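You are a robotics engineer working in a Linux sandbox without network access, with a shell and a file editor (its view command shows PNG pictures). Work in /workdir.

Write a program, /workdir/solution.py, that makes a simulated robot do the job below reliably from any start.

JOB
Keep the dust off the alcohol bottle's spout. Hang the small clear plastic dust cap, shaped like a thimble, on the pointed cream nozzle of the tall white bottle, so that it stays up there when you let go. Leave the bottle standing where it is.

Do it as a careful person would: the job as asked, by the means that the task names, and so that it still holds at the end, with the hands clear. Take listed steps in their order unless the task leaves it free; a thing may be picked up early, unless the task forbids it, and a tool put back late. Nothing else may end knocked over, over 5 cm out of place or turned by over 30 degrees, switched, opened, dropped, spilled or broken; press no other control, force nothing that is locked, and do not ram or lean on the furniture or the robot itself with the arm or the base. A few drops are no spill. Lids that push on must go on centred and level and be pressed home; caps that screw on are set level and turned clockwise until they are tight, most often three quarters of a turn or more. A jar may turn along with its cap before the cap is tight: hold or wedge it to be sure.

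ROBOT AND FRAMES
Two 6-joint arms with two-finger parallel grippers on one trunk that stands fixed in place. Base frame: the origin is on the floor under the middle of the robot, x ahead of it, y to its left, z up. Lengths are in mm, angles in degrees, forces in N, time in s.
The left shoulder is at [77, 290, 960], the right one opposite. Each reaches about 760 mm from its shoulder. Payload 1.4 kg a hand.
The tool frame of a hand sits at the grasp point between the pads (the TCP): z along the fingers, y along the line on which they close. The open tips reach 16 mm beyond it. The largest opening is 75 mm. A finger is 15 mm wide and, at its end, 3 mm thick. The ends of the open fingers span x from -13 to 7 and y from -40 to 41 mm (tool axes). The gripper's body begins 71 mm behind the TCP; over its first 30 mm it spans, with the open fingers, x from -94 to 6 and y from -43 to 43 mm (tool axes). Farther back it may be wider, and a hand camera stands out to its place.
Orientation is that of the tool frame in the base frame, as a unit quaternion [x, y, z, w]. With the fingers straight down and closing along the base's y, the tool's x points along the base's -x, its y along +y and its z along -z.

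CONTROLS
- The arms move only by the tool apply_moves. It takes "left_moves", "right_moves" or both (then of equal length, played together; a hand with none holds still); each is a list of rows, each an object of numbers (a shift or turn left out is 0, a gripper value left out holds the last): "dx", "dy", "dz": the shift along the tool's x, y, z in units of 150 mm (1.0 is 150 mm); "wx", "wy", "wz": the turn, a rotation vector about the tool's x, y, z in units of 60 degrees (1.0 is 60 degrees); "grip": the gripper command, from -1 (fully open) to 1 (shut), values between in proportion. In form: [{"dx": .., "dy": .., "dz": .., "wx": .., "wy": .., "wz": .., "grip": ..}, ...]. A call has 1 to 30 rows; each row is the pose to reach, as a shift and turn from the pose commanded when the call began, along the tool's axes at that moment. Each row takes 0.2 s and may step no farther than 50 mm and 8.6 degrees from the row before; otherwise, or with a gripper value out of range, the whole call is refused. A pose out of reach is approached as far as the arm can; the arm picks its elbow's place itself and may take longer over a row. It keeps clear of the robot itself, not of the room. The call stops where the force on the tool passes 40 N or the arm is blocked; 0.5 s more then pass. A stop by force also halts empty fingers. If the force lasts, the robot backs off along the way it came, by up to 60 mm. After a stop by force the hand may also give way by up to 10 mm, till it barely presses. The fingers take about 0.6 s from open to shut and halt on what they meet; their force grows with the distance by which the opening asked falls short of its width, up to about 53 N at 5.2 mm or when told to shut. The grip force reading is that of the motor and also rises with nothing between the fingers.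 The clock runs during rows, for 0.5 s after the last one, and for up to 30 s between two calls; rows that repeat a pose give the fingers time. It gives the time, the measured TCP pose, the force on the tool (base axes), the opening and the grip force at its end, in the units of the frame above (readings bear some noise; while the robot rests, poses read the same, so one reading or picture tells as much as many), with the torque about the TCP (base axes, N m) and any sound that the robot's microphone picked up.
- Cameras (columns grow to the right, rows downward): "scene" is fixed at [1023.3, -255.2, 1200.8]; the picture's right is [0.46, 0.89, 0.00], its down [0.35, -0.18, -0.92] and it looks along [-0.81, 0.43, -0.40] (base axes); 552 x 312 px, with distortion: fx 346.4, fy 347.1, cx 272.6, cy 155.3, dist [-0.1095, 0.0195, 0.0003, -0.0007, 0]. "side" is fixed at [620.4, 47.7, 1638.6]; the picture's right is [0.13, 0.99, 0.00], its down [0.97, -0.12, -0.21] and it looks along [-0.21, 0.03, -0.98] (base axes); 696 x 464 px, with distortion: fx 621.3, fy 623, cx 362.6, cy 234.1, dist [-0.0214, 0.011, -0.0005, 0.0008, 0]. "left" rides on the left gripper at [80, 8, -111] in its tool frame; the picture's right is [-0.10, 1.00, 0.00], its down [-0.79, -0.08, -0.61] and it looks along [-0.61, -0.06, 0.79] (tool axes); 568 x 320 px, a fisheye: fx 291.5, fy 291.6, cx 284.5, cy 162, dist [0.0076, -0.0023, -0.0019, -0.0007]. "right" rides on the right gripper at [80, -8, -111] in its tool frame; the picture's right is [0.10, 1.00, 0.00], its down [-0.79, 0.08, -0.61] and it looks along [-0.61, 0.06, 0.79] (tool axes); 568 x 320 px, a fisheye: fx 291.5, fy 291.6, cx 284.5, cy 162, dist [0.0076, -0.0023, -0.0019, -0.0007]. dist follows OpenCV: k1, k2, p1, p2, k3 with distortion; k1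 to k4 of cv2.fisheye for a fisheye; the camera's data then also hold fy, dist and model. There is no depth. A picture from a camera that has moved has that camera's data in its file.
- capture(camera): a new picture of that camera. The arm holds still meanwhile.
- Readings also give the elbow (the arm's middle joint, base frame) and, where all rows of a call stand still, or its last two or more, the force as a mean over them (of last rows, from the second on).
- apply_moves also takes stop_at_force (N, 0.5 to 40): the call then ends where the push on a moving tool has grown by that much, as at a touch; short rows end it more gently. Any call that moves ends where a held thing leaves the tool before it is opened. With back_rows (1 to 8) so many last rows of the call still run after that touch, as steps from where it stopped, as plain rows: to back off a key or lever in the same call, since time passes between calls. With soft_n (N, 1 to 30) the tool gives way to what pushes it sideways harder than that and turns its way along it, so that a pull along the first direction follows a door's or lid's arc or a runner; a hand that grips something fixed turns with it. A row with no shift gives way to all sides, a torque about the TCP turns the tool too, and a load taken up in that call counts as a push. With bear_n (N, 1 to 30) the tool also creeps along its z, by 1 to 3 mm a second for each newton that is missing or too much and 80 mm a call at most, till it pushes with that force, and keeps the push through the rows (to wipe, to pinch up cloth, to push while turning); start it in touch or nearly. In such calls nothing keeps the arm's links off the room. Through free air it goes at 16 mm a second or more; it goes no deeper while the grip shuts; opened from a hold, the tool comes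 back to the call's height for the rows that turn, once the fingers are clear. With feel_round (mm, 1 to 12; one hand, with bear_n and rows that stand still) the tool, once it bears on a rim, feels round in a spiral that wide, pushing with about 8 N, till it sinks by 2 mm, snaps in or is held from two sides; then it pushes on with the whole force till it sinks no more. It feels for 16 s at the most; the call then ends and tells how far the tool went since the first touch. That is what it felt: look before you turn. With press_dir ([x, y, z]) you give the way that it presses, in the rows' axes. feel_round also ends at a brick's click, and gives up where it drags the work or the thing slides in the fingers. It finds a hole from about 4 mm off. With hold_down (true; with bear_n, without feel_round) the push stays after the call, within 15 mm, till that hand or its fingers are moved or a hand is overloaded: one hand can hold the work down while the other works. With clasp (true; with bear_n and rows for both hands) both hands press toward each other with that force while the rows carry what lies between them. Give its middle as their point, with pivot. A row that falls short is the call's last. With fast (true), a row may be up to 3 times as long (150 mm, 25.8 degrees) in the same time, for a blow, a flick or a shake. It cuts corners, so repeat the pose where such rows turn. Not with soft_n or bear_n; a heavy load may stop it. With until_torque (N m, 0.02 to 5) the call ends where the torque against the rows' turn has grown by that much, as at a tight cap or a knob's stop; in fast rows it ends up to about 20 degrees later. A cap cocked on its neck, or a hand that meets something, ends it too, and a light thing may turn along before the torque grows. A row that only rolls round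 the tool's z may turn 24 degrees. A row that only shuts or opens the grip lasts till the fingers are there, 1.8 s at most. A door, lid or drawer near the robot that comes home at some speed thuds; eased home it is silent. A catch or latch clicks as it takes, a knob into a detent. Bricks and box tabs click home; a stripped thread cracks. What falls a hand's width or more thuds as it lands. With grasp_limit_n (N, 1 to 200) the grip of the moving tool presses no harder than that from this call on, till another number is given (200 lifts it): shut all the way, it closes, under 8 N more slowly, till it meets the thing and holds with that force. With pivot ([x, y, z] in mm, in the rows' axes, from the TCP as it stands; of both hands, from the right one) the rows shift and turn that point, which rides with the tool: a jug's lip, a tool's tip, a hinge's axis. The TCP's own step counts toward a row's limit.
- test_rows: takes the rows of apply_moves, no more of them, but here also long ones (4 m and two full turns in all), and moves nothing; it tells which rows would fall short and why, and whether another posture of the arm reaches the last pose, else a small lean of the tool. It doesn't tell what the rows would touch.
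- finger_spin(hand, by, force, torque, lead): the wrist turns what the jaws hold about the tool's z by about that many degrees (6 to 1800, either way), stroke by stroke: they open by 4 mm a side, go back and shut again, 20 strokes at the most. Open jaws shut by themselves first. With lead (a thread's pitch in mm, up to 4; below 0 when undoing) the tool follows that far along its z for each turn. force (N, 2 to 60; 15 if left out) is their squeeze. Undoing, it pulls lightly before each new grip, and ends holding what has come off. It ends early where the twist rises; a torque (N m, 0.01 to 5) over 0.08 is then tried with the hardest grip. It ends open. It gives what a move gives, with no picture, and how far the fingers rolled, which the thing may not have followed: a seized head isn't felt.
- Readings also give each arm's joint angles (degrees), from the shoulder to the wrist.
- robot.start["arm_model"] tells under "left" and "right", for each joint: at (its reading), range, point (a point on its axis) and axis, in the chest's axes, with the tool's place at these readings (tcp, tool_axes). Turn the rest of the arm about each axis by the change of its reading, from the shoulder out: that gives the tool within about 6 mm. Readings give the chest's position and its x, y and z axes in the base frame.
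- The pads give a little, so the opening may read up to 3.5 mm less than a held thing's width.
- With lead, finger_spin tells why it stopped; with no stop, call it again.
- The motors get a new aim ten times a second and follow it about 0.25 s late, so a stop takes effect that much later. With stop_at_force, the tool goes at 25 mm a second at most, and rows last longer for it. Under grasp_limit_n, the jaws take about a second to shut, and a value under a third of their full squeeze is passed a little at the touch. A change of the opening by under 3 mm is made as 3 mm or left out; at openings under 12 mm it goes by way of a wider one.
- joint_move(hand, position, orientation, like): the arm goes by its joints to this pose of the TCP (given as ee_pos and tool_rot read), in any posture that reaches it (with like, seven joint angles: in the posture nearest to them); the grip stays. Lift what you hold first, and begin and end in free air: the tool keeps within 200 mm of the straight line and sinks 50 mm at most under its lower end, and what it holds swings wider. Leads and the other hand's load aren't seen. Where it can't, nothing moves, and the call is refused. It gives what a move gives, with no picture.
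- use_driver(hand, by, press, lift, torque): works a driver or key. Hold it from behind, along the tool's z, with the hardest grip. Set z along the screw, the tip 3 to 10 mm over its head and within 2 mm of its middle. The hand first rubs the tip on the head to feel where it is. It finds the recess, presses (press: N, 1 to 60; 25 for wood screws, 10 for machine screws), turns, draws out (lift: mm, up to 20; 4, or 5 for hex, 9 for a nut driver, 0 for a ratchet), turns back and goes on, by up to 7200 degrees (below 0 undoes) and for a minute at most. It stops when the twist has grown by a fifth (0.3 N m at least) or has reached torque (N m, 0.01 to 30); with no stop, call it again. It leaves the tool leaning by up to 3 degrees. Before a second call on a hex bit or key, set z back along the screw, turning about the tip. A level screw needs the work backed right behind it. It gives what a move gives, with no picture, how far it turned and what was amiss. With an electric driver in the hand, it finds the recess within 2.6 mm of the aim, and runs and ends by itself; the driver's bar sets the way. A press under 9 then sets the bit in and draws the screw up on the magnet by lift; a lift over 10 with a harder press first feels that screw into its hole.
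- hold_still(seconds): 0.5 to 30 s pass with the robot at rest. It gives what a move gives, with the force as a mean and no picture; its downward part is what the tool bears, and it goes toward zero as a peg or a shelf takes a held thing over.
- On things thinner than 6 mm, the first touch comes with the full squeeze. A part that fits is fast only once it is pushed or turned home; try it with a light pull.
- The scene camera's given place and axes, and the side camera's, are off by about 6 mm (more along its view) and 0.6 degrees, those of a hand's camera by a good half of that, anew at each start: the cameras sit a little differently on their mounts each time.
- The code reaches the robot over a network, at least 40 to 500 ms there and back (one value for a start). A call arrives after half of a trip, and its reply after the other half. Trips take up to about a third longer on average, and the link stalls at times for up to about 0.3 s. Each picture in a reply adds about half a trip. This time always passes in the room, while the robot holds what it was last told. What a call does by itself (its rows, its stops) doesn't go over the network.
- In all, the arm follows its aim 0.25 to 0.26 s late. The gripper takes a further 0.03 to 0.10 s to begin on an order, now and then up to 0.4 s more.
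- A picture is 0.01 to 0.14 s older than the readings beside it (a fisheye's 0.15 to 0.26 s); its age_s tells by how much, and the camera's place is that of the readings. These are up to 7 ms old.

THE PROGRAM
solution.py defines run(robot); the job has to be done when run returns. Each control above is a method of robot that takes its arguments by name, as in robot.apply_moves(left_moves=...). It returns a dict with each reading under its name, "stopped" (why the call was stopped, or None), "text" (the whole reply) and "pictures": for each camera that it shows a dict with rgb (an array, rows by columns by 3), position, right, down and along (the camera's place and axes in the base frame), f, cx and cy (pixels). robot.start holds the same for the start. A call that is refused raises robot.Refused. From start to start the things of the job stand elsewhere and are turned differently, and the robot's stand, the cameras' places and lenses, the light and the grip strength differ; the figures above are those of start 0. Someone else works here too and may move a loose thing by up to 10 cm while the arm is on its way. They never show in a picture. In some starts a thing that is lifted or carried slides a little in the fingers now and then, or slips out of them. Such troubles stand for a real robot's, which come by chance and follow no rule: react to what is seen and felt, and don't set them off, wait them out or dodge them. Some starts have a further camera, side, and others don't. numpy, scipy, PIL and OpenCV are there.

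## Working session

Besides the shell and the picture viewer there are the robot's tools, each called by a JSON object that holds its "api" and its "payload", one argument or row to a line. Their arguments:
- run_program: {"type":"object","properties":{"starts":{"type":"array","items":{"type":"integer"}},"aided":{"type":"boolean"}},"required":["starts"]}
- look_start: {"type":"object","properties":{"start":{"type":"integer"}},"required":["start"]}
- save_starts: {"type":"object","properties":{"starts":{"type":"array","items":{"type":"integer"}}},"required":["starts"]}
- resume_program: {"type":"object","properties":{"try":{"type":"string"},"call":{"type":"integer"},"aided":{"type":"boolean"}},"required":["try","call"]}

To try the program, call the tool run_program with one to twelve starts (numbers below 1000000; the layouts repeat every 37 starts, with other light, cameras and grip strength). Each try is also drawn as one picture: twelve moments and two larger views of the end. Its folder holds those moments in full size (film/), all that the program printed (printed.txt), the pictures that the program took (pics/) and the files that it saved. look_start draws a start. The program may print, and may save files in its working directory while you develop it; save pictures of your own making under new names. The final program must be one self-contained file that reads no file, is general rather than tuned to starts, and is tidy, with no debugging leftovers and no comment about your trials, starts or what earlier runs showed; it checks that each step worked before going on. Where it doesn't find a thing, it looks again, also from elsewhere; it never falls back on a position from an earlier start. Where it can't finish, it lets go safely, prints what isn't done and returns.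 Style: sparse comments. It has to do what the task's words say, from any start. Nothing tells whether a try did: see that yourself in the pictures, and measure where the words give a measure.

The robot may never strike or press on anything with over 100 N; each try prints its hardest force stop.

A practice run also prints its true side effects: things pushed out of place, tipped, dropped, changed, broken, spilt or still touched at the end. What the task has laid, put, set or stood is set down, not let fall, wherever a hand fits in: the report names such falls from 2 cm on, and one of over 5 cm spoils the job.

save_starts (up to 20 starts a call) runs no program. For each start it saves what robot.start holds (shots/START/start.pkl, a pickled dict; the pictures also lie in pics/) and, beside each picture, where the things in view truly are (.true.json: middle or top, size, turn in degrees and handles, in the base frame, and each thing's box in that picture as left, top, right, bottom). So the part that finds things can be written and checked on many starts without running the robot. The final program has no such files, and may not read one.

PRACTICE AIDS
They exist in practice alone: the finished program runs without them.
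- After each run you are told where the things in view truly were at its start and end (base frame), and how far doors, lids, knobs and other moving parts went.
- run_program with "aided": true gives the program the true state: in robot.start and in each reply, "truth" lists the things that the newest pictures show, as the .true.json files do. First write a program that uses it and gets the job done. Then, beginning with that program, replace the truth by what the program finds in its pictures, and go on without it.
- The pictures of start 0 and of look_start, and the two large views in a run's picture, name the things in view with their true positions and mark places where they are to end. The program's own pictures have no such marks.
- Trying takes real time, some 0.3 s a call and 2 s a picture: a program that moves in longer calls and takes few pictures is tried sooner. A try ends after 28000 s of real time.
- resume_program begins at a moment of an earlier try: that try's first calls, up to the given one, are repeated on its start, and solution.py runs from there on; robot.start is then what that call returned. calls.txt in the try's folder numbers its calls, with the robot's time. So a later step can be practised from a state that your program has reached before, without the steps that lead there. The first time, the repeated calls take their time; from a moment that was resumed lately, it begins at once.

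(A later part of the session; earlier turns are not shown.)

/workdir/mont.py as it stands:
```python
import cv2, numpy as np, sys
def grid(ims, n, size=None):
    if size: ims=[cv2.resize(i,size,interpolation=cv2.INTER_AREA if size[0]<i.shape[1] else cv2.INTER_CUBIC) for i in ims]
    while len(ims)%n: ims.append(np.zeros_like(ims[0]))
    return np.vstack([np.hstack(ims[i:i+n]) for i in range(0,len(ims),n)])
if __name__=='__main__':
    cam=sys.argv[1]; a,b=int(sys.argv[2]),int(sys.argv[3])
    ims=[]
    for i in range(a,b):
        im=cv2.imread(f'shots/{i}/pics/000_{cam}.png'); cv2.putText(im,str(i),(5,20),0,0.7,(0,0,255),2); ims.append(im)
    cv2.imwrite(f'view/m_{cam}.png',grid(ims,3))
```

```bash
cd /workdir && export OMP_NUM_THREADS=1 && python t_dep3.py; cat src/00_head.py src/20_hand.py src/35_fit.py
```

```text
56 sd 1.6900451007397388
tilt mean 47.06 sd 3.25 corr -0.18 slope -0.09
elev mean 27.25 sd 2.99 corr 0.34 slope 0.19
nlean mean 0.61 sd 2.87 corr -0.35 slope -0.21
clean mean 0.72 sd 1.77 corr 0.23 slope 0.22
hx mean 3.47 sd 1.58 corr 0.34 slope 0.36
hz mean 12.02 sd 0.99 corr 0.20 slope 0.35
left mean 0.71 sd 0.45 corr 0.05 slope 0.18
score mean 0.82 sd 0.06 corr -0.22 slope -6.28
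mount mean -0.85 sd 4.00 corr -0.13 slope -0.06
truetilt mean 3.14 sd 2.16 corr 0.12 slope 0.09
droop mean 4.88 sd 8.65 corr 0.37 slope 0.07
heading mean -4.85 sd 29.24 corr -0.04 slope -0.00
botx mean 574.00 sd 53.22 corr -0.18 slope -0.01
zerr mean 1.72 sd 0.79 corr -0.59 slope -1.28
width mean 20.44 sd 0.21 corr -0.33 slope -2.68
[ -2.5  45.9  27.8   2.8  -0.1   3.   11.2   1.    0.8   0.8   1.5   1.1 -17.4 565.    3.5  20.8  34. ] 542084
[ -1.8  52.   21.3   3.9   2.7   1.8  11.3   1.    0.7   2.    2.   -8.4 -24.4 650.    1.3  20.7  23. ] 449499
[ -1.8  44.1  28.7  -2.4   0.6   1.5  10.1   0.    0.9  10.6   4.   16.   41.3 516.    3.4  20.7   3. ] 455140
[ -1.5  52.1  21.8   3.3   3.    0.9  11.1   1.    0.8  -2.    2.5  -9.7 -25.  650.    1.7  20.7  23. ] 910408
[ -1.1  44.1  28.1   5.7   0.6   1.1  11.4   0.    0.9  -8.9   2.5  -6.3  33.5 570.    1.7  20.3  15. ] 621097
[ -1.   43.9  28.6   1.    0.1   2.1  12.8   1.    0.8  -1.5   1.5   5.3 -21.  622.    3.   20.5   6. ] 963893
[ -1.   46.2  27.    3.8  -0.2   1.3  12.1   0.    0.9  -2.3   1.5  -1.   38.9 523.    2.3  20.6   4. ] 660454
[  2.6  44.2  29.6   0.7  -0.6   2.9  12.    1.    0.8   0.9   1.    2.5 -23.9 583.    0.9  20.1  31. ] 393452
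[  2.8  44.   28.8   4.3  -0.9   1.8  11.9   1.    0.8   9.6   1.5  -6.9 -19.9 538.    0.1  20.3   0. ] 100122
[  3.1  46.2  28.   -1.7   1.1   3.5  12.4   1.    0.8  -6.6   2.5  13.8 -24.6 542.    0.4  20.6  18. ] 103581
[  3.4  46.3  28.5  -3.   -0.3   4.9  10.5   1.    0.8   2.2   4.5  13.4 -25.5 542.    0.1  20.8  18. ] 376974
[  4.   44.2  29.9  -2.7  -0.1   3.6  11.8   1.    0.8  -6.1   4.5  12.4 -25.6 542.    1.   20.7  18. ] 133514
[  4.   44.3  30.   -2.7  -0.2   4.   12.3   1.    0.8  -6.1   4.5  12.3 -25.6 542.    0.3  20.7  18. ] 133514
[  4.5  46.3  28.9  -1.6   1.1   5.7  12.8   1.    0.8  -1.1   3.   10.2 -19.9 601.   -0.1  20.3  21. ] 380455
[  6.2  52.1  25.7  -4.    8.2   5.5  11.9   0.    0.6  -3.9   2.   23.5  44.1 561.    1.3  20.3  25. ] 123457
"""Hang the clear dust cap on the nozzle of the alcohol bottle.

A hand cannot turn a lying cap mouth down over the bottle in one go, so the cap is first stood up on the bench and
grasped anew. Each grasp and the way down onto the nozzle are steered by the hand's own camera, in which the
outlines of cap and nozzle are fitted. A cap's axis points from its closed end to its mouth.
"""
from collections import namedtuple
from contextlib import suppress
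from itertools import chain, combinations

import cv2
import numpy as np
from scipy import ndimage
from scipy.spatial.transform import Rotation

UP = np.array([0.0, 0.0, 1.0])
JOINTS = [0, 1, 3, 4, 5, 6]




# ---------------------------------------------------------------- motion

# A fading shake of the command frees the joints from their friction, so they rest on the aim.
SHAKE = np.outer([1.6, -1.5, 1.4, -1.3, 1.2, -1.1, 1.0, -0.9, 0.8, -0.7, 0.5, 0],
                 [0.35, 1.0, -0.8, -0.55, 0.5, 0.35])
FULL_OPENING, OPENING = 75.0, 48.0


class Trouble(Exception):
    """A step did not work out."""


class Hand:
    def __init__(self, robot, side):
        self.robot, self.side = robot, side
        self.arm = Arm(robot.start, side)
        self._read(robot.start)
        self.aim = self.p, self.R
        self.sag = np.zeros(3)

    def _read(self, reply):
        self.p = np.array(reply[self.side + "_ee_pos"])
        self.R = Rotation.from_quat(reply[self.side + "_tool_rot"]).as_matrix()
        self.width = reply[self.side + "_width"]

    def play(self, poses, opening=None, **options):
        path = [self.aim]
        for p, R in poses:
            p0, R0 = path[-1]
            w = Rotation.from_matrix(R @ R0.T).as_rotvec(degrees=True)
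            n = int(max(np.linalg.norm(p - p0) / 48, np.linalg.norm(w) / 8.2)) + 1
            path += [(p0 + (p - p0) * k / n, turn(w * k / n) @ R0) for k in range(1, n + 1)]
        for first in range(1, len(path), 30):
            p0, R0 = self.aim
            rows = []
            for p, R in path[first:first + 30]:
                step = np.r_[(p - p0) @ R0 / 150, Rotation.from_matrix(R0.T @ R).as_rotvec(degrees=True) / 60]
                rows.append(dict(zip(("dx", "dy", "dz", "wx", "wy", "wz"), step.tolist())))
                if opening is not None:
                    rows[-1]["grip"] = float(1 - 2 * opening / FULL_OPENING)
            try:
                reply = self.robot.apply_moves(**{self.side + "_moves": rows}, **options)
            except self.robot.Refused as refusal:
                raise Trouble(f"a move was refused: {refusal}") from refusal
            self._read(reply)
            self.aim = p, R
            if reply["stopped"] or "out of reach" in reply["text"]:
                self.aim = self.p, self.R
                raise Trouble(f"the {self.side} hand stopped: {reply['stopped'] or 'out of reach'}")

    def grip(self, opening, rows=4, **options):
        self.play([self.aim] * rows, opening, **options)

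    def _line(self, p, R, step):
        p0, R0 = self.aim
        w = Rotation.from_matrix(R @ R0.T).as_rotvec(degrees=True)
        n = int(max(np.linalg.norm(p - p0) / step, np.linalg.norm(w) / 5)) + 1
        return [(p0 + (p - p0) * k / n, turn(w * k / n) @ R0) for k in range(1, n + 1)]

    def _shake(self, p, R):
        q = self.arm.joints(p, R)[0]
        return [self.arm.pose(q + dq) for dq in SHAKE]

    def reset_aim(self):
        """After an interrupted move the commanded pose is unknown; it is where the arm comes to rest."""
        self.play(self._shake(*self.aim))
        self.aim, self.sag = (self.p, self.R), np.zeros(3)

    def move(self, p, step=20):
        self.play(self._line(p + self.sag, self.aim[1], step))

    def settle(self, p, R):
        """Go straight to a pose and come to rest on it precisely."""
        for _ in range(3):
            self.play(self._line(p + self.sag, R, 12) + self._shake(p + self.sag, R))
            miss = p - self.p
            self.sag = np.clip(self.sag + 0.6 * miss, -8, 8)
            if np.linalg.norm(miss) < 2:
                return
        if np.linalg.norm(miss) > 15:
            raise Trouble(f"the {self.side} hand does not get to its place")

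    def arc(self, start, goal):
        """The poses on the way between two others when the joints turn evenly."""
        q0, q1 = self.arm.joints(*start)[0], self.arm.joints(*goal)[0]
        n = int(max(np.abs(q1 - q0).max() / 7, np.linalg.norm(goal[0] - start[0]) / 28)) + 2
        steps = np.arange(1, n + 1) / n
        return [self.arm.pose(q0 + (q1 - q0) * k) for k in (1 - np.cos(np.pi * steps)) / 4 + steps / 2]

    def raised(self, p, R, height):
        """The pose brought up to a height, and drawn in as far as the reach demands."""
        inward = unit((self.arm.base - p) * [1, 1, 0])
        places = np.r_[p[:2], max(p[2], height)] + np.arange(0, 200, 10)[:, None] * inward
        return places[np.argmax(np.minimum(self.arm.joints(places, R)[1], 4))], R

    def fit(self, view, origin, axis, shift, lean):
        """The pose that suits the picture best, near a guess: within about shift (mm: right, down, away)
        and lean (degrees: up, sideways)."""
        ray = unit(origin - view.origin)
        right = unit(np.cross(view.axes[1], ray))
        moves = np.array([right, np.cross(ray, right), ray]) * np.broadcast_to(shift, 3)[:, None]
        leans = np.linalg.svd([axis, 1e-3 * UP])[2][1:] * np.radians(np.broadcast_to(lean, 2))[:, None]
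        pixels = np.linalg.norm(moves[0]) * view.focal[0] / np.linalg.norm(origin - view.origin)
        noise = np.random.default_rng(0)
        tries = noise.normal(size=(int(np.clip(25 * pixels ** 2, 400, 6000)), 5)) * [1, 1, 0.7, 0.6, 0.6]
        for softness, jitter in zip(np.geomspace(2.0, 0.5, 10), np.geomspace(0.06, 0.004, 10)):
            origins, axes = origin + tries[:, :3] @ moves, unit(axis + tries[:, 3:] @ leans)
            scores = self.match(view, origins, axes, view.softened(softness))
            order = np.argsort(0.004 * np.sum(tries ** 2, 1) - scores)[:24]
            best = tries[order]
            steps = best[noise.integers(24, size=(2, 300))]
            tries = np.vstack([best, best[noise.integers(12, size=300)] + 0.6 * (steps[0] - steps[1])
                               + noise.normal(size=(300, 5)) * jitter])
        return Pose(origins[order[0]], axes[order[0]], scores[order[0]])

    def search(self, view, placings, region):
        """The best pose in each tile of the picture; placings lists the heights and axes to try."""
        found, edges = [], view.softened(1.2)
        heights, axes = np.array([p[0] for p in placings]), np.array([p[1] for p in placings])
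        tile = np.mgrid[-8:8:1.6, -8:8:1.6].reshape(2, -1).T
        pixels = np.mgrid[8:view.size[0]:16, 8:view.size[1]:16].reshape(2, -1).T
        places = view.on_level(pixels[:, None], heights[:, None])
        inside = region(places[:, 0])
        for pixel, origins in zip(pixels[inside], places[inside]):
            uv, expected = self.pattern(view, origins, axes)
            scores = np.einsum("tpnc,pnc->tp", sample(edges, uv + tile[:, None, None]), expected)
            t, p = np.unravel_index(scores.argmax(), scores.shape)
            found.append(Pose(view.on_level(pixel + tile[t], heights[p]), axes[p], scores[t, p]))
        return found


class Fingers(Shape):
    """The outline of the two open fingers as their own camera sees it."""

    CORNERS = np.array([[-28, 0, -14.7], [-4.7, 0, 15.3], [5.9, 0, 15.4],
                        [6.6, 2.2, 15.6], [5.6, 8, -10.8], [5.1, 16.2, -29.1]])

    def __init__(self, hand):
        line = np.linspace(self.CORNERS[:-1], self.CORNERS[1:], 9) + [0, hand.width / 2, 0]
        both = np.concatenate([line, line * [1, -1, 1]], 1) @ hand.R.T
        self.starts, self.ends = both[:-1].reshape(-1, 3), both[1:].reshape(-1, 3)

    def outline(self, view, origin, axis):
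        a, b = (view.project(origin[..., None, :] + points) for points in (self.starts, self.ends))
        return (a + b) / 2, (b - a) @ [1, 1j]


def mount_error(view, hand):
    """How far a hand's camera truly sits from its given place, in its own axes."""
    pose = Fingers(hand).fit(view, hand.p, UP, [4, 4, 9], 0)
    return view.axes @ (hand.p - pose.origin) * (pose.score > 0.75)


CAP_LENGTH, CAP_RADIUS = 34.0, 10.6
CAP = Shape([(-16, 9.83, 16, 10.75)], [(-16.75, 9.8, 180), (16.83, 10.6, 180)], 2.0)
NECK = [(-30, 19.3, -24, 18.1), (-24, 18.1, -20, 14.9), (-20, 14.9, -16, 12.1),
        (-13, 12.1, -2, 12.1), (4, 6.55, 25, 2.3)]
NECK_RINGS = [(-14, 11.9, 70), (-1.05, 11.4, 60), (0, 7.35, 70), (27, 2.1, 60)]
NOZZLE = Shape([(-42, 19.5, -30, 19.3)] + NECK, NECK_RINGS, 1.5, scale=0.957)
BOTTLE = Shape([(-107, 19.5, -30, 19.5)] + NECK, [(-109, 19, 80)] + NECK_RINGS, 3.0)
```

```bash
cd /workdir && cat src/30_view.py src/40_find.py; sed -n 1,150p src/50_plan.py
```

```text
# ---------------------------------------------------------------- pictures

Pose = namedtuple("Pose", "origin axis score")


def blur(image, sigma):
    return cv2.GaussianBlur(image, (0, 0), sigma)


def sample(image, uv):
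    flat = np.float32(uv).reshape(-1, uv.shape[-2], 2)
    return cv2.remap(image, flat, None, cv2.INTER_LINEAR).reshape(uv.shape[:-1] + image.shape[2:])


class View:
    """A picture with its camera, and a field that holds the direction and clarity of its edges."""

    def __init__(self, picture):
        self.origin = np.array(picture["position"], float)
        u, _, vt = np.linalg.svd(np.array([picture[k] for k in ("right", "down", "along")], float))
        self.axes = u @ vt
        self.focal = np.array([picture["f"], picture.get("fy", picture["f"])])
        self.centre = np.array([picture["cx"], picture["cy"]])
        self.lens = np.r_[picture.get("dist", []), np.zeros(5)]
        self.fisheye = picture.get("model") == "fisheye"
        self.colour = smooth = blur(np.float32(picture["rgb"]) / 128, 0.6)
        self.size = np.array(smooth.shape[1::-1])
        light = smooth.min(-1)
        self.white = np.median(smooth[light >= np.percentile(light, 88)], 0)
        dx, dy = (cv2.Scharr(smooth, -1, i, 1 - i) / 32 for i in (1, 0))
        self.energy = blur((dx * dx + dy * dy).sum(-1), 0.6)
        field = blur(np.dstack([(dx * dx - dy * dy).sum(-1), 2 * (dx * dy).sum(-1)]), 0.6)
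        floor = 4 * np.percentile(self.energy, 25) + 1e-5
        self.edges = field / (0.5 * self.energy + 0.5 * blur(self.energy, 2.0) + floor)[..., None]
        self._softened = {}

    def softened(self, sigma):
        if sigma not in self._softened:
            self._softened[sigma] = blur(self.edges, sigma)
        return self._softened[sigma]

    def _distort(self, a, b):
        k, r2 = self.lens, a * a + b * b
        if self.fisheye:
            r = np.sqrt(r2) + 1e-9
            t = np.arctan(r)
            t2 = t * t
            g = t * (1 + t2 * (k[0] + t2 * (k[1] + t2 * (k[2] + t2 * k[3])))) / r
            return np.stack([a * g, b * g], -1)
        r2 = np.minimum(r2, 2)
        g = 1 + r2 * (k[0] + r2 * (k[1] + r2 * k[4]))
        return np.stack([a * g + 2 * k[2] * a * b + k[3] * (r2 + 2 * a * a),
                         b * g + 2 * k[3] * a * b + k[2] * (r2 + 2 * b * b)], -1)

    def project(self, points):
        c = (points - self.origin) @ self.axes.T
        depth = np.maximum(c[..., 2], 1.0)
        return self._distort(c[..., 0] / depth, c[..., 1] / depth) * self.focal + self.centre

    def on_level(self, uv, height):
        """Where the rays through these pixels meet a level plane."""
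        seen = (uv - self.centre) / self.focal
        ab = seen
        for _ in range(25):
            ab = ab + seen - self._distort(ab[..., 0], ab[..., 1])
        rays = ab @ self.axes[:2] + self.axes[2]
        return self.origin + rays * ((height - self.origin[2]) / np.minimum(rays[..., 2:], -1e-3))

    def shows(self, points, margin=0):
        uv = self.project(points)
        return np.all((uv >= margin) & (uv <= self.size - 1 - margin), -1)


class Shape:
    """A body of revolution: walls (height and radius at both ends) and rings (height, radius, half arc)."""

    def __init__(self, walls, rings, spacing, scale=1.0):
        rows = []
        for h0, r0, h1, r1 in walls:
            n = int(np.ceil((h1 - h0) / spacing))
            for k in (np.arange(n) + 0.5) / n:
                rows += [(h0 + k * (h1 - h0), r0 + k * (r1 - r0), (r1 - r0) / (h1 - h0), side, 0, (h1 - h0) / n, 0)
                         for side in (-1, 1)]
        for h, r, arc in rings:
            length = 2 * np.radians(arc) * r
            n = int(np.ceil(length / spacing))
            rows += [(h, r, 0, 0, np.radians(arc) * (2 * k - 1), length / n, arc == 180)
                     for k in (np.arange(n) + 0.5) / n]
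        self.h, self.r, self.slope, self.side, self.angle, self.length, self.whole = np.array(rows).T
        self.h, self.r = scale * self.h, scale * self.r

    def outline(self, view, origin, axis):
        """Pixels along the outline, and the piece of line that each stands for, as a complex number."""
        origin, axis = origin[..., None, :], axis[..., None, :]
        eye = view.origin - origin
        along = np.sum(eye * axis, -1)
        front = eye - along[..., None] * axis
        distance = np.linalg.norm(front, axis=-1) + 1e-6
        front = front / distance[..., None]
        across = np.cross(axis, front)
        graze = (self.r + self.slope * (along - self.h)) / distance
        angle = np.where(self.side, self.side * np.arccos(np.clip(graze, -1, 1)), self.angle)
        c, s = np.cos(angle)[..., None], np.sin(angle)[..., None]
        radial = c * front + s * across
        points = origin + self.h[:, None] * axis + self.r[:, None] * radial
        tangent = np.where(self.side[:, None], axis + self.slope[:, None] * radial, c * across - s * front)
        uv = view.project(points)
        piece = (view.project(points + 0.1 * tangent) - uv) @ [10, 10j]
        # The halves of a ring seen edge-on lie on one line, which must not count twice.
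        gap = 2 * self.r * np.abs(along - self.h) * view.focal[0] / np.sum(eye ** 2, -1)
        share = np.where(self.whole, np.clip(gap / 6, 0.5, 1), (self.side == 0) | (np.abs(graze) < 1))
        return uv, piece * self.length * share

    def pattern(self, view, origin, axis):
        """Pixels along the outline, and the weighted edge field that is expected there."""
        uv, piece = self.outline(view, origin, axis)
        length = np.abs(piece) + 1e-9
        expected = -piece ** 2 / length / length.sum(-1, keepdims=True)
        return uv, np.stack([expected.real, expected.imag], -1)

    def share_shown(self, view, pose):
        uv, piece = self.outline(view, pose.origin, pose.axis)
        return np.average(np.all((uv >= 0) & (uv < view.size), -1), weights=np.abs(piece))

    def match(self, view, origin, axis, edges=None):
        uv, expected = self.pattern(view, origin, axis)
        return np.sum(sample(view.edges if edges is None else edges, uv) * expected, (-1, -2))


# ---------------------------------------------------------------- finding

BENCH = 750.0
COLLAR = BENCH + 112
CAP_PASSES, CAP_SCATTERS = np.array([0.435, 0.48, 0.525]), np.array([0.127, 0.15, 0.179])  # of red, green, blue
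OPPONENTS = np.array([[1 / 3, 1 / 3, 1 / 3], [-1, 0, 1], [-0.5, 1, -0.5]])
FLOOR_PLAN = np.dstack(np.meshgrid(np.arange(330, 800, 5.0), np.arange(-400, 400, 5.0), BENCH, indexing="ij"))


def on_bench(p):
    return (p[..., 0] > 330) & (p[..., 0] < 830) & (np.abs(p[..., 1]) < 450)


def score_of(pose):
    return pose.score


def foremost(poses, count):
    best = []
    for pose in sorted(poses, key=score_of, reverse=True):
        if len(best) < count and all(np.linalg.norm(pose.origin - b.origin) > 15 for b in best):
            best.append(pose)
    return best


def colour_step(colour, ground):
    return np.log((colour + 0.1) / (ground + 0.1)) @ OPPONENTS.T


def tint(view, pose):
    """From 0 to 1, how well the inside of the outline looks like its surroundings seen through the cap;
    and how much more plastic shows at the closed end than at the mouth."""
    ray = unit(pose.origin - view.origin)
    across = unit(np.cross(pose.axis, ray))
    along = np.cross(ray, across)
    angle = np.linspace(0, 2 * np.pi, 24, endpoint=False)[:, None]
    half = (pose.axis @ along) * CAP_LENGTH / 2 + abs(pose.axis @ ray) * CAP_RADIUS
    x, y = np.clip(1.3 * np.cos(angle), -1, 1) * across, np.clip(1.3 * np.sin(angle), -1, 1) * along
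    rings = (view.project(pose.origin + x * (CAP_RADIUS + d) + y * (half + d)) for d in (-5, 4))
    inner, outer = (ndimage.median_filter(sample(view.colour, uv) / view.white, (5, 1), mode="wrap") for uv in rings)
    seen = colour_step(inner, outer)
    expected = colour_step((CAP_PASSES * outer ** 2.2 + CAP_SCATTERS) ** (1 / 2.2), outer)
    tolerance = [0.2, 0.05, 0.015] + 0.3 * np.abs(expected)
    with_cap, without = (np.exp(-np.sum((miss / tolerance) ** 2, -1)) for miss in (seen - expected, seen))
    wall = np.median(expected / tolerance, 0)
    ends, grounds = (colour_step(ring[18], ring[6]) / np.median(tolerance, 0) for ring in (inner, outer))
    plain = abs(pose.axis @ ray) * np.exp(-grounds @ grounds / 3)
    return np.mean(with_cap * (1 - without)), plain * np.clip(ends @ wall / (wall @ wall + 0.1), -0.8, 0.8)


def caps_in(view, region=on_bench, count=6, heights=(15,), last_axis=0 * UP):
    """The likeliest poses of the cap, scored by outline and tint, less any slant against the bench."""
    placings = [(BENCH + z, level(h)) for z in heights for h in np.arange(0, 180, 15.0)]
    placings += [(BENCH + z + 6, -UP) for z in heights]
    rough = foremost(CAP.search(view, placings, region), 100)
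    caps = []
    for guess in foremost([p._replace(score=p.score + tint(view, p)[0]) for p in rough], count):
        first = CAP.fit(view, guess.origin, guess.axis, [2.5, 2.5, 14], [3.5, 7])
        pose = max((CAP.fit(view, first.origin, way * first.axis, [1, 1, 6], 3) for way in (1, -1)),
                   key=lambda pose: pose.score + 0.18 * tint(view, pose)[1] + 0.025 * pose.axis @ last_axis)
        slant = min(abs(pose.axis[2]), np.linalg.norm(pose.axis[:2]))
        caps.append(pose._replace(score=pose.score + tint(view, pose)[0] - 3 * max(slant - 0.17, 0)))
    return foremost(caps, count)


def cap_near(view, place, radius, last_axis=0 * UP):
    """The cap in a close view. The bench must show through it, the more clearly if it lies otherwise than before."""
    glare = 0.14 * (view.white.min() > 1.95)  # overexposure washes the tint out
    for cap in caps_in(view, lambda p: np.linalg.norm(p - place, axis=-1) < radius, 5, (16, 6, 26, 36), last_axis):
        as_before = abs(cap.axis @ last_axis) > 0.9 and np.linalg.norm((cap.origin - place)[:2]) < 30
        if cap.score + glare > 0.95 and tint(view, cap)[0] + glare > (0.15 if as_before else 0.3):
            return cap
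    return None


def resting(pose, view=None):
    """The cap's pose set straight on the bench; with a view, along that camera's line of sight."""
    stands = abs(pose.axis[2]) > 0.7
    height = BENCH + (CAP_LENGTH / 2 if stands else CAP_RADIUS)
    origin = view.on_level(view.project(pose.origin), height) if view else np.r_[pose.origin[:2], height]
    return Pose(origin, unit(pose.axis * ([0, 0, 1] if stands else [1, 1, 0])), pose.score)


def bottle_in(view, least):
    """The middle of the top of the bottle's collar, if the bottle matches at least this well."""
    guesses = foremost(BOTTLE.search(view, [(COLLAR, UP)], on_bench), 4)
    pose = max((BOTTLE.fit(view, g.origin, UP, [3, 3, 20], 2) for g in guesses), key=score_of, default=None)
    if pose is None or pose.score < least:
        return None
    foot = view.on_level(view.project(pose.origin - 109 * pose.axis), COLLAR - 109)
    return np.r_[(pose.origin[:2] + foot[:2]) / 2, COLLAR]


def blueness(view, nozzle, heights, offsets):
    across = unit(np.cross(nozzle.axis, nozzle.origin - view.origin))
    h, x = (grid.reshape(-1, 1) for grid in np.meshgrid(heights, offsets))
    colour = sample(view.colour, view.project(nozzle.origin + h * nozzle.axis + x * across)) + 0.05
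    return np.log(colour[:, 2] / colour[:, 0])


def cone_tint(view, nozzle):
    """How much bluer the cone is than its collar; each wall of the cap in front of it adds about 0.11."""
    return (np.median(blueness(view, nozzle, range(12, 21), (-1, 0, 1)))
            - np.median(blueness(view, nozzle, range(-13, -7), (-4, 0, 4))))


def flank_tint(view, nozzle):
    """How much bluer the background is just beside the tip than a cap's width farther out."""
    return np.median(blueness(view, nozzle, range(18, 32), (-7, 7)) - blueness(view, nozzle, range(18, 32), (-14, 14)))


class Bench:
    """Where the bottle stands, and which parts of the bench are known to be free."""

    def __init__(self):
        self.bottle = None
        self.bare = np.zeros(FLOOR_PLAN.shape[:2], bool)
        self.mat = self.bare.copy()
        self.add(self.bare)

    def survey(self, view):
        rays = (view.origin - FLOOR_PLAN) / (view.origin[2] - BENCH)
        uv, shown = view.project(FLOOR_PLAN), view.shows(FLOOR_PLAN) & (np.linalg.norm(rays, axis=-1) < 3.3)
        shade = np.log((sample(view.colour, uv) + 0.1) / (view.white + 0.1))
        plain = sample(blur(view.energy, 1.0), uv) < 1.2e-3
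        white = shown & plain & (shade.mean(-1) > -0.3) & (np.ptp(shade, axis=-1) < 0.1)
        labels = ndimage.label(ndimage.binary_opening(white, iterations=2))[0]
        labels[np.isin(labels, labels[:3])] = 0  # white that reaches in from the robot's side is an arm
        behind_bottle = np.min([self.bottle_gap(FLOOR_PLAN + h * rays) for h in range(0, 140, 8)], 0) < 12
        self.mat |= shown & (shade[..., 2] - shade[..., 0] > 0.4) | behind_bottle
        self.add(labels == 1 + np.argmax(np.bincount(labels.ravel(), minlength=2)[1:]))

    def add(self, bare):
        self.bare |= bare
        in_front = np.cumsum(self.bare.sum(1) > 10)[:, None] == 0
        things = ndimage.binary_opening(~(self.bare | self.mat | in_front), iterations=3)
        self.bare_width = 5 * ndimage.distance_transform_edt(ndimage.binary_closing(self.bare, iterations=3))
        self.open_width = 5 * ndimage.distance_transform_edt(~things)

    @staticmethod
    def _at(widths, points):
        cells = np.moveaxis((points - FLOOR_PLAN[0, 0])[..., :2] / 5, -1, 0)
        return ndimage.map_coordinates(widths, cells.reshape(2, -1), order=1, mode="nearest").reshape(cells.shape[1:])

    def bare_around(self, points):
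        """How far the plain white top extends round these points."""
        return self._at(self.bare_width, points)

    def open_around(self, points):
        """How far these points are from anything that stands on the bench or the mat."""
        return self._at(self.open_width, points)

    def bottle_gap(self, points):
        offset = points - self.bottle
        across = np.hypot(offset[..., 0], offset[..., 1])
        return np.minimum(np.hypot(across, np.maximum(offset[..., 2] + 30, 0)) - 20,
                          np.hypot(across, np.maximum(offset[..., 2] - 20, 0)) - 12)


# ---------------------------------------------------------------- planning

Plan = namedtuple("Plan", "merit hand p R")
NOZZLE_LENGTH, LEAD_IN = 26.0, 52.0
DROOP = 12 * UP  # the hand hangs about this much lower than it reads
GRASP = np.array([0.0, 0.0, 8.0])
CAMERA = np.array([80.0, 0.0, -111.0])
KNUCKLES = np.array([-80.0, 0.0, -62.0])
HAND_BALLS = np.array([[0, 0, 8, 18], [-44, 0, -100, 55], [-44, 0, -160, 45], [-44, 0, -220, 55],
                       [80, 0, -115, 22], [40, 0, -150, 14]]
                      + [[x, side * y, z, r] for side in (-1, 1) for x, y, z, r in
                         ((-3, 24, 8, 8), (-14, 32, -22, 14), (-30, 36, -50, 20), (-70, 34, -66, 22),
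                          (-8, 30, -82, 21))], float)
TIGHT = 0.02  # options with no more merit than this are a last resort
LAY, STAND, HANG = 0, 2, 4


def hand_gap(p, R, bench):
    balls = p[..., None, :] + HAND_BALLS[:, :3] @ np.swapaxes(R, -1, -2)
    return (bench.bottle_gap(balls) - HAND_BALLS[:, 3]).min(-1)


def reach(hand, p, R):
    """Below 0 where the arm cannot take a pose, 1 where it does so with room to spare."""
    return np.minimum((hand.arm.joints(p + DROOP, R)[1] - 2) / 14, 1)


def lead_in(p, R, height):
    """The place this high on the slanting way down to p."""
    return p + height * (UP - R[..., 2] * [1, 1, 0])


def ease(hand, p, R, bench):
    """Like reach, for a pose at the bench and the way down to it, with the room left for hand and camera."""
    camera = p + R @ CAMERA
    room = np.where(camera[..., 2] < BENCH + 70, (bench.open_around(camera) - 15) / 30, 1)
    for place in (p, lead_in(p, R, LEAD_IN)):
        gap = hand_gap(place, R, bench)
        room = np.minimum.reduce([room, reach(hand, place, R), np.maximum((gap - 18) / 40, TIGHT * (gap - 6) / 12)])
    return room


def best_plan(hand, merit, p, R):
    k = np.unravel_index(np.argmax(merit), merit.shape)
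    return Plan(merit[k], hand, np.broadcast_to(p, merit.shape + (3,))[k], np.broadcast_to(R, merit.shape + (3, 3))[k])


def worth(room, cost):
    """Merit of an option: between 0 and 1 where there is room for it, else negative."""
    return np.where(room > 0, room * np.exp(-cost), room - 10)


def grasp_place(cap, R):
    """The TCP for a grasp: a little above the cap's middle and, along the pads, toward its closed end."""
    lengthwise = np.sum(cap.axis * R[..., 1], -1, keepdims=True) * R[..., 1]
    return cap.origin + (2 + 2 * abs(cap.axis[..., 2:])) * UP - 4 * (cap.axis - lengthwise) * [1, 1, 0] - R @ GRASP


def plan_look(hand, target, bench):
    turns, tilts, distances = np.meshgrid(np.arange(-45, 46, 15), np.arange(12, 50, 6), [220, 260, 310])
    headings = heading_of(target - hand.arm.base) + turns
    R, ray = attitude(headings, tilts), attitude(headings, tilts + 20)[..., 2]
    p = target - distances[..., None] * ray - R @ CAMERA
    sight = np.min([bench.bottle_gap(target - d * ray) for d in (40, 80, 120, 160)], 0) / 25
    below = np.minimum(bench.open_around(p), bench.open_around(p + R @ CAMERA))
    room = np.minimum.reduce([reach(hand, p, R), (hand_gap(p, R, bench) - 20) / 40, np.maximum(sight, 0.1),
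                              np.maximum(below - 10, p[..., 2] - BENCH - 115) / 20])
    return best_plan(hand, worth(room, tilts / 60 + abs(turns) / 150 + (distances - 220) / 150), p, R)


def upright_tilt(axis):
    """The tilt of the hand at which a cap, held with this axis, has its mouth straight down."""
    return np.degrees(np.arctan2(axis[0], axis[2]))


def plan_hang(hand, centre, upright, bottle):
    turns, tilts = np.meshgrid(np.arange(-30, 31, 10), np.arange(38, 66, 2))
    R = attitude(heading_of(bottle - hand.arm.base) + turns, tilts)
    p = bottle + (NOZZLE_LENGTH + CAP_LENGTH / 2 + 10) * UP - R @ centre
    skew = abs(tilts - upright)
    room = np.where(skew < 12, reach(hand, p, R), -1)
    return best_plan(hand, worth(room, (skew / 9) ** 2 + abs(turns) / 100 + abs(tilts - 45) / 40), p, R)


def plan_set_down(hand, hands, centre, axis, tilt, bench):
    """A free spot for the held cap, from which it is easy to pick up for the next step."""
    spots = FLOOR_PLAN[::3, ::3][bench.bare_width[::3, ::3] > 25][:, None]
    if not len(spots):
        return Plan(-np.inf, hand, None, None)
    R = attitude(np.arange(-180, 180, 7.5), tilt)
    axes = R @ axis
    stands = axes[0, 2] < -0.7
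    cap = Pose(spots + (CAP_LENGTH / 2 if stands else CAP_RADIUS) * UP, -UP if stands else axes, 0)
    p = cap.origin - R @ centre
    room = np.minimum(ease(hand, p, R, bench), (bench.bare_around(spots) - 20) / 60)
    if tilt < 0:
        room = np.minimum(room, (bench.bare_around(p + R @ KNUCKLES) - 10) / 50)
    onward = -np.inf
    for other in hands:
        R_next = attitude(heading_of(spots - other.arm.base if stands else axes), 46)
        if stands:
            then = max(plan_hang(other, GRASP, t, bench.bottle).merit for t in (45, 54))
        else:
            then = plan_set_down(other, hands, GRASP, level(0.0) @ attitude(0, 46), -38, bench).merit
        onward = np.maximum(onward, np.minimum(ease(other, grasp_place(cap, R_next), R_next, bench), 2 * then))
    cost = np.linalg.norm(p - hand.p, axis=-1) / 1500
    if stands:
        return best_plan(hand, worth(np.minimum(room, onward), cost), p, R)
    # A cap that cannot be stood up next is at least turned toward the good way: its mouth away from the robot.
    return best_plan(hand, worth(room, cost - np.log(np.maximum(onward, 0.05 * np.exp(2 * axes[:, 0] - 2)))), p, R)


def plan_put(hand, hands, centre, axis, bench):
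    """What to do with the held cap: hang it, or else stand it up, or else lay it down a better way round."""
    if abs(axis[1]) > 0.7:
        return LAY, plan_set_down(hand, hands, centre, axis, 42, bench)
    upright = upright_tilt(axis)
    plan = plan_hang(hand, centre, upright, bench.bottle)
    if plan.merit > 0:
        return HANG, plan
    if -56 < upright < 62:
        plan = plan_set_down(hand, hands, centre, axis, np.clip(upright, -38, 52), bench)
        if plan.merit > 0:
            return STAND, plan
    tilts = np.clip(wrap(upright + np.array([-90, 90])), -28, 48)
    tilt = tilts[np.argmin(np.abs((attitude(0, tilts) @ axis)[:, 2]))]
    return LAY, plan_set_down(hand, hands, centre, axis, tilt, bench)


def plan_pick(hand, hands, cap, bench):
    """The grasp that leaves the least to do: by the cap's sides, or by its ends if it lies crosswise."""
    if abs(cap.axis[2]) > 0.7:
        ahead, turns = heading_of(cap.origin - hand.arm.base), np.arange(-60, 61, 10.0)
        options = [(ahead + turns, tilt, abs(turns) / 100) for tilt in (45, 49, 53, 38)]
    else:
        options = [(np.array([heading_of(cap.axis) + way]), tilt, way % 180 / 200)
                   for way in (0, 180, 90, 270) for tilt in (46, 42, 38, 25, 10)]
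    plans = []
    for headings, tilt, cost in options:
        R = attitude(headings, tilt)
        p = grasp_place(cap, R)
        plan = best_plan(hand, worth(ease(hand, p, R, bench), cost + abs(tilt - 45) / 40), p, R)
        if plan.merit > 0:
            step, put = plan_put(hand, hands, (cap.origin - plan.p) @ plan.R, cap.axis @ plan.R, bench)
            merit = np.sqrt(plan.merit * put.merit) + step * (plan.merit > TIGHT) if put.merit > 0 else -1
            plan = plan._replace(merit=merit)
        plans.append(plan)
    return max(plans, key=lambda plan: plan.merit)
```

```bash
cd /workdir && export OMP_NUM_THREADS=1 && python t_dep2.py; ./build.sh src/90_dev.py; cat build.sh; python -c "print(471573%37, 133514%37)"
```

```text
035_start103581 h [54. 41. 20.] true [2.7 4.  1.3] believed [-0.4  0.8  1.7] free [ 9.6 17.5 10.6] tilt 177.0 d 146 [159. 155. 157. 164. 156.]
035_start133514 h [55. 41. 19.] true [4.  5.3 2.2] believed [ 0.5  0.8 -0. ] free [12.1 14.3 12.2] tilt 175.0 d 145 [163. 158. 158. 159. 158.]
035_start142172 h [55. 42. 22.] true [2.2 3.1 1.3] believed [0.4 2.  1.9] free [11.7 12.1  2. ] tilt 176.0 d 145 [132. 157. 156. 155. 145.]
035_start335898 h [54. 46. 24. 17.] true [-3.2  0.9  0.   0.9] believed [-2.6  0.3  1.5  2.2] free [3.5 5.7 2.9 4.7] tilt 179.0 d 145 [148. 151. 151. 150. 146. 147.]
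035_start376974 h [54. 42. 20.] true [4.4 5.3 2.7] believed [ 1.3  1.7 -0.2] free [ 6.2  4.5 -3.1] tilt 175.0 d 144 [154. 147. 151. 147. 142.]
035_start449499 h [50. 41. 21.] true [-4.  -4.  -2.6] believed [-1.7 -2.6 -1.2] free [-0.6 -5.2 -3.2] tilt 178.0 d 146 [147. 147. 147. 143. 144.]
035_start466116 h [55. 45. 26. 18.] true [-1.4  0.6  1.8  1.5] believed [-1.2 -1.2  0.4  0.4] free [10.2 10.4 10.8 12.4] tilt 172.0 d 145 [156. 155. 157. 157. 156. 157.]
035_start501050 h [54. 40. 24. 18.] true [ 0.7  0.7 -0.2  1.3] believed [ 1.1 -0.1 -0.1  0.6] free [ 4.1  2.1  3.5 -5. ] tilt 174.0 d 144 [146. 146. 147. 146. 147. 138.]
035_start84975/ h [53. 41. 21.] true [-4.9 -3.6 -1.7] believed [-3.2 -3.7 -1.7] free [2.7 2.5 0.9] tilt 176.0 d 144 [151. 149. 149. 150. 146.]
035_start910408 h [53. 44. 23. 18.] true [-4.9 -4.9 -2.7 -1.8] believed [-3.7 -3.  -3.1 -1.3] free [ 3.1  4.4 -1.   3.5] tilt 178.0 d 145 [151. 151. 151. 152. 147. 149.]
1160 solution.py
#!/bin/sh
cd /workdir && cat src/[0-6]*.py $* > solution.py && python -c "import ast;ast.parse(open('solution.py').read())" && wc -l solution.py
8 18
```

{"api": "run_program", "payload": {
  "starts": [471573],
  "aided": true
}}

```text
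start 471573: the program ran to its end; ended at 125 s after 59 calls; force stops 0; side effects: none; picture: runs/037_start471573/film.png
truly, at the start (base frame, mm): clear dust cap middle [587.0, -70.0, 761.0], turned -90.0 degrees; alcohol bottle cap middle [536.0, 107.0, 868.0], turned 44.0 degrees; alcohol bottle middle [536.0, 107.0, 806.0], turned 44.0 degrees; stencil case middle [512.0, 200.0, 754.0], turned -90.0 degrees; grey screwdriver middle [529.0, 293.0, 761.0], turned 125.0 degrees; plastic pry pick middle [545.0, 200.0, 753.0], turned -90.0 degrees; earpiece speaker middle [554.0, 248.0, 754.0], turned -89.0 degrees; flux syringe middle [562.0, 278.0, 762.0], turned 118.0 degrees; toothbrush middle [525.0, 367.0, 758.0], turned 129.0 degrees; used wick piece middle [551.0, 336.0, 753.0], turned -90.0 degrees; phone battery middle [617.0, 220.0, 760.0], turned -91.0 degrees; opened phone middle [629.0, 218.0, 757.0], turned -91.0 degrees; flex cable middle [633.0, 289.0, 755.0], turned -90.0 degrees; steel spatula middle [608.0, 357.0, 755.0], turned 128.0 degrees; charging board middle [627.0, 314.0, 754.0], turned -90.0 degrees
truly, at the end (base frame, mm): clear dust cap middle [536.0, 107.0, 879.0], turned -152.0 degrees; alcohol bottle cap middle [536.0, 107.0, 868.0], turned 44.0 degrees; grey screwdriver middle [529.0, 293.0, 761.0], turned 125.0 degrees; toothbrush middle [525.0, 367.0, 758.0], turned 129.0 degrees; solder offcut middle [534.0, 404.0, 753.0], turned -90.0 degrees; flux syringe cap middle [529.0, 260.0, 762.0], turned 118.0 degrees; soldering iron middle [471.0, 555.0, 764.0], turned 180.0 degrees; used wick piece middle [551.0, 336.0, 753.0], turned -90.0 degrees; stencil case middle [512.0, 200.0, 754.0],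 turned -90.0 degrees; flux syringe middle [562.0, 278.0, 762.0], turned 118.0 degrees; phone main board middle [545.0, 512.0, 773.0], turned -64.0 degrees; earpiece speaker middle [554.0, 248.0, 754.0], turned -89.0 degrees; zoom knob middle [522.0, 677.0, 997.0], turned to 0.0 degrees (shut 0.0, open 270.0); soldering iron cord middle [491.0, 445.0, 687.0]; plastic pry pick middle [545.0, 200.0, 753.0], turned -90.0 degrees; board holder middle [560.0, 523.0, 769.0], turned -64.0 degrees
truly, parts that move: ring light thumbscrew turns from 0 (shut) to 360 (open) degrees: -0 at the start, -0 to -0 on the way, -0 at the end; zoom knob turns from 0 (shut) to 270 (open) degrees: 0 at the start, 0 to 0 on the way, 0 at the end; plate temperature dial turns from 0 (shut) to 270 (open) degrees: 0 at the start, 0 to 0 on the way, 0 at the end; preheating plate switch turns from 0 (shut) to 44 (open) degrees: -0 at the start, -0 to -0 on the way, -0 at the end
The cap hangs on the nozzle.
```

```bash
cd /workdir && export OMP_NUM_THREADS=1 && sed -n '/ hang/,$p' runs/037_start471573/trace.txt | cut -c1-200; sed -n '/ hang/,$p' runs/035_start133514/trace.txt | cut -c1-200
```

```text
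   92  hang 
   97      [19 side]   T cap ([483.0, 162.0, 928.0], 175, -151.0) bot [536.0, 107.0, 868.0]
   97      bottle_in = [535.8 112.4 862. ]
   97      [20 left] [473.7, 159.1, 952.9] 20.3 T cap ([483.0, 162.0, 928.0], 175, -151.0) bot [536.0, 107.0, 868.0]
   97    face_nozzle = view Pose([538.  101.5 880. ] [-0.01, -0.01, 1.0] 0.83)
   97    see_held = Pose([478.5 157.5 941.7] [-0.02, 0.0, -1.0] 0.80)
  103    [21 left] [515.7, 110.4, 950.1] 20.3 T cap ([526.0, 115.0, 925.0], 176, -152.0) bot [536.0, 107.0, 868.0]
  103    see_held = Pose([520.8 109.2 938.9] [-0.01, -0.0, -1.0] 0.63)
  103    see_nozzle = Pose([535.3  98.6 878.4] [-0.03, 0.01, 1.0] 0.92) tint -0.020 flank 0.004
  107    [22 left] [528.6, 100.2, 942.2] 20.3 T cap ([539.0, 105.0, 917.0], 176, -152.0) bot [536.0, 107.0, 868.0]
  107    see_held = Pose([533.4  98.5 930.8] [-0.0, 0.0, -1.0] 0.63)
  107    see_nozzle = Pose([534.1  98.3 877.5] [-0.05, 0.03, 1.0] 0.93) tint -0.020 flank 0.003
  110    [23 left] [528.2, 100.4, 929.0] 20.3 T cap ([539.0, 105.0, 904.0], 177, -152.0) bot [536.0, 107.0, 868.0]
  110    see_held = Pose([533.1  98.7 917.5] [0.0, -0.0, -1.0] 0.64)
  110    see_nozzle = Pose([533.4  98.6 876.4] [-0.04, 0.02, 1.0] 0.87) tint -0.002 flank 0.122
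  113    [24 left] [528.0, 99.9, 907.5] 20.3 T cap ([538.0, 105.0, 883.0], 176, -152.0) bot [536.0, 107.0, 868.0]
  113    see_held = Pose([532.9  98.3 895.8] [0.0, -0.0, -1.0] 0.63)
  113    see_nozzle = Pose([532.9  98.1 875.2] [-0.01, 0.0, 1.0] 0.89) tint 0.065 flank -0.106
  113    let_go at [528.   99.9 907.5] aim [527.5 100.7 900. ]
  117  is_hung 
  119      [25 side]   T cap ([536.0, 107.0, 879.0], 180, -152.0) bot [536.0, 107.0, 868.0]
  119      bottle_in = [535.  111.7 862. ]
  119      [26 left] [478.6, 153.9, 955.0] 48.4 T cap ([536.0, 107.0, 879.0], 180, -152.0) bot [536.0, 107.0, 868.0]
  119    face_nozzle = view Pose([540.4  99.9 878.6] [-0.03, -0.01, 1.0] 0.86)
  119    see_nozzle = Pose([540.4  99.9 878.6] [-0.03, -0.01, 1.0] 0.86) tint 0.053 flank 0.123
  119  is_hung = True
  105  hang 
  109      [19 side]   T cap ([495.0, 156.0, 932.0], 175, -162.0) bot [542.0, 109.0, 868.0]
  109      bottle_in = [545.3 110.5 862. ]
  109      [20 left] [485.0, 157.4, 955.7] 20.7 T cap ([495.0, 156.0, 932.0], 175, -162.0) bot [542.0, 109.0, 868.0]
  109    face_nozzle = view Pose([541.5 104.2 879.7] [-0.01, 0.04, 1.0] 0.80)
  109    see_held = Pose([490.3 155.4 944. ] [-0.01, 0.0, -1.0] 0.55)
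  116    [21 left] [518.0, 113.6, 951.0] 20.7 T cap ([528.0, 114.0, 927.0], 175, -162.0) bot [542.0, 109.0, 868.0]
  116    see_held = Pose([523.3 111.8 939.2] [-0.01, 0.01, -1.0] 0.64)
  116    see_nozzle = Pose([541.4 101.8 875.9] [-0.02, 0.06, 1.0] 0.84) tint -0.038 flank 0.001
  120    [22 left] [535.1, 105.1, 940.7] 20.7 T cap ([545.0, 106.0, 917.0], 175, -162.0) bot [542.0, 109.0, 868.0]
  120    see_held = Pose([540.5 103.4 929. ] [-0.01, 0.0, -1.0] 0.61)
  120    see_nozzle = Pose([541.1 102.2 875.1] [-0.03, 0.07, 1.0] 0.82) tint -0.046 flank 0.003
  122    [23 left] [535.1, 104.3, 926.5] 20.7 T cap ([546.0, 105.0, 903.0], 176, -162.0) bot [542.0, 109.0, 868.0]
  122    see_held = Pose([540.5 102.2 915. ] [0.0, -0.0, -1.0] 0.59)
  122    see_nozzle = Pose([540.3 101.9 873.6] [-0.01, 0.06, 1.0] 0.77) tint -0.043 flank 0.131
  126    [24 left] [533.8, 103.7, 905.0] 20.7 T cap ([545.0, 106.0, 882.0], 176, -162.0) bot [543.0, 107.0, 869.0]
  126    see_held = Pose([539.2 102.3 892.1] [0.0, -0.0, -1.0] 0.58)
  126    see_nozzle = Pose([538.8 102.2 874.3] [0.05, 0.02, 1.0] 0.79) tint 0.058 flank -0.089
  126    let_go at [533.8 103.7 905. ] aim [533.6 104.7 898.3]
  130  is_hung 
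  132      [25 side]   T cap ([542.0, 109.0, 879.0], 180, -163.0) bot [542.0, 109.0, 868.0]
  132      bottle_in = [545.6 110.7 862. ]
  132      [26 left] [482.7, 155.6, 953.0] 47.6 T cap ([542.0, 109.0, 879.0], 180, -163.0) bot [542.0, 109.0, 868.0]
  132    face_nozzle = view Pose([542.8 103.2 878.9] [0.01, 0.04, 1.0] 0.80)
  132    see_nozzle = Pose([542.8 103.2 878.9] [0.01, 0.04, 1.0] 0.80) tint 0.046 flank 0.139
  132  is_hung = True
```

```bash
cd /workdir && ls runs/036_start471573 runs/036_start471573/pics | head -80; sed -n 1,200p runs/036_start471573/calls.txt | cut -c1-220 | tail -45; cat t_fail.py | head -20
```

```text
runs/036_start471573:
calls.txt
film
film.png
pics
printed.txt
solution.py

runs/036_start471573/pics:
000_left.json
000_left.png
000_right.json
000_right.png
000_scene.json
000_scene.png
000_side.json
000_side.png
001_right.json
001_right.png
002_left.json
002_left.png
003_side.json
003_side.png
004_side.json
004_side.png
005_scene.json
005_scene.png
009_right.json
009_right.png
010_side.json
010_side.png
013_side.json
013_side.png
014_right.json
014_right.png
019_right.json
019_right.png
022_right.json
022_right.png
026_right.json
026_right.png
029_side.json
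029_side.png
040_side.json
040_side.png
045_side.json
045_side.png
046_left.json
046_left.png
052_left.json
052_left.png
054_left.json
054_left.png
058_left.json
058_left.png
061_side.json
061_side.png
062_left.json
062_left.png
066_left.json
066_left.png
069_left.json
069_left.png
071_left.json
071_left.png
073_left.json
073_left.png
077_left.json
077_left.png
079_side.json
079_side.png
080_left.json
080_left.png
084_left.json
084_left.png
086_left.json
086_left.png
089_left.json
089_left.png
091_left.json
34 82.5 s capture
35 83.9 s capture
36 90.4 s apply_moves
37 93.5 s apply_moves
38 96.7 s apply_moves
39 96.7 s capture
40 100.7 s apply_moves
41 100.8 s capture
42 104.8 s apply_moves
43 106.2 s apply_moves
44 106.2 s capture
45 110.6 s apply_moves
46 110.6 s capture
47 111.9 s capture
48 117.1 s apply_moves
49 120.3 s apply_moves
50 120.3 s capture
51 124.2 s apply_moves
52 124.3 s capture
53 127.0 s apply_moves
54 127.2 s capture
55 129.8 s apply_moves
56 129.9 s capture
57 132.8 s apply_moves
58 135.8 s apply_moves
59 135.8 s capture
60 137.9 s apply_moves
61 138.0 s capture
62 139.3 s capture
63 144.4 s apply_moves
64 147.5 s apply_moves
65 147.6 s capture
66 151.5 s apply_moves
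67 151.5 s capture
68 154.0 s apply_moves
69 154.1 s capture
70 156.6 s apply_moves
71 156.6 s capture
72 157.9 s apply_moves
73 159.5 s apply_moves
74 161.1 s apply_moves
75 162.2 s apply_moves
76 162.2 s capture
77 163.6 s capture
78 168.1 s apply_moves
import json, sys, cv2, numpy as np
import solution as S
from mont import grid
def load(p):
    j = json.load(open(p + '.json')); j['rgb'] = cv2.imread(p + '.png')[..., ::-1].copy(); return j
if __name__ == '__main__':
    d = 'runs/033_start449499/pics/'
    ims = []
    for n in ('061', '064', '072', '075'):
        pic = load(d + n + '_left'); v = S.View(pic)
        b = np.array([650, 55, S.COLLAR])
        im = cv2.resize(pic['rgb'][..., ::-1], None, fx=1.2, fy=1.2, interpolation=cv2.INTER_CUBIC)
        for shift, col in (([9, 9, 14], (0, 0, 255)), ([22, 12, 30], (0, 255, 0))):
            pose = S.NOZZLE.fit(v, b + S.DROOP, S.UP, shift, 4)
            print(n, pose, S.NOZZLE.share_shown(v, pose))
            for u in S.NOZZLE.outline(v, pose.origin, pose.axis)[0]: cv2.circle(im, tuple(np.int32((u + .5) * 1.2)), 0, col)
        ims.append(im)
    cv2.imwrite('view/a.png', grid(ims, 2))
```

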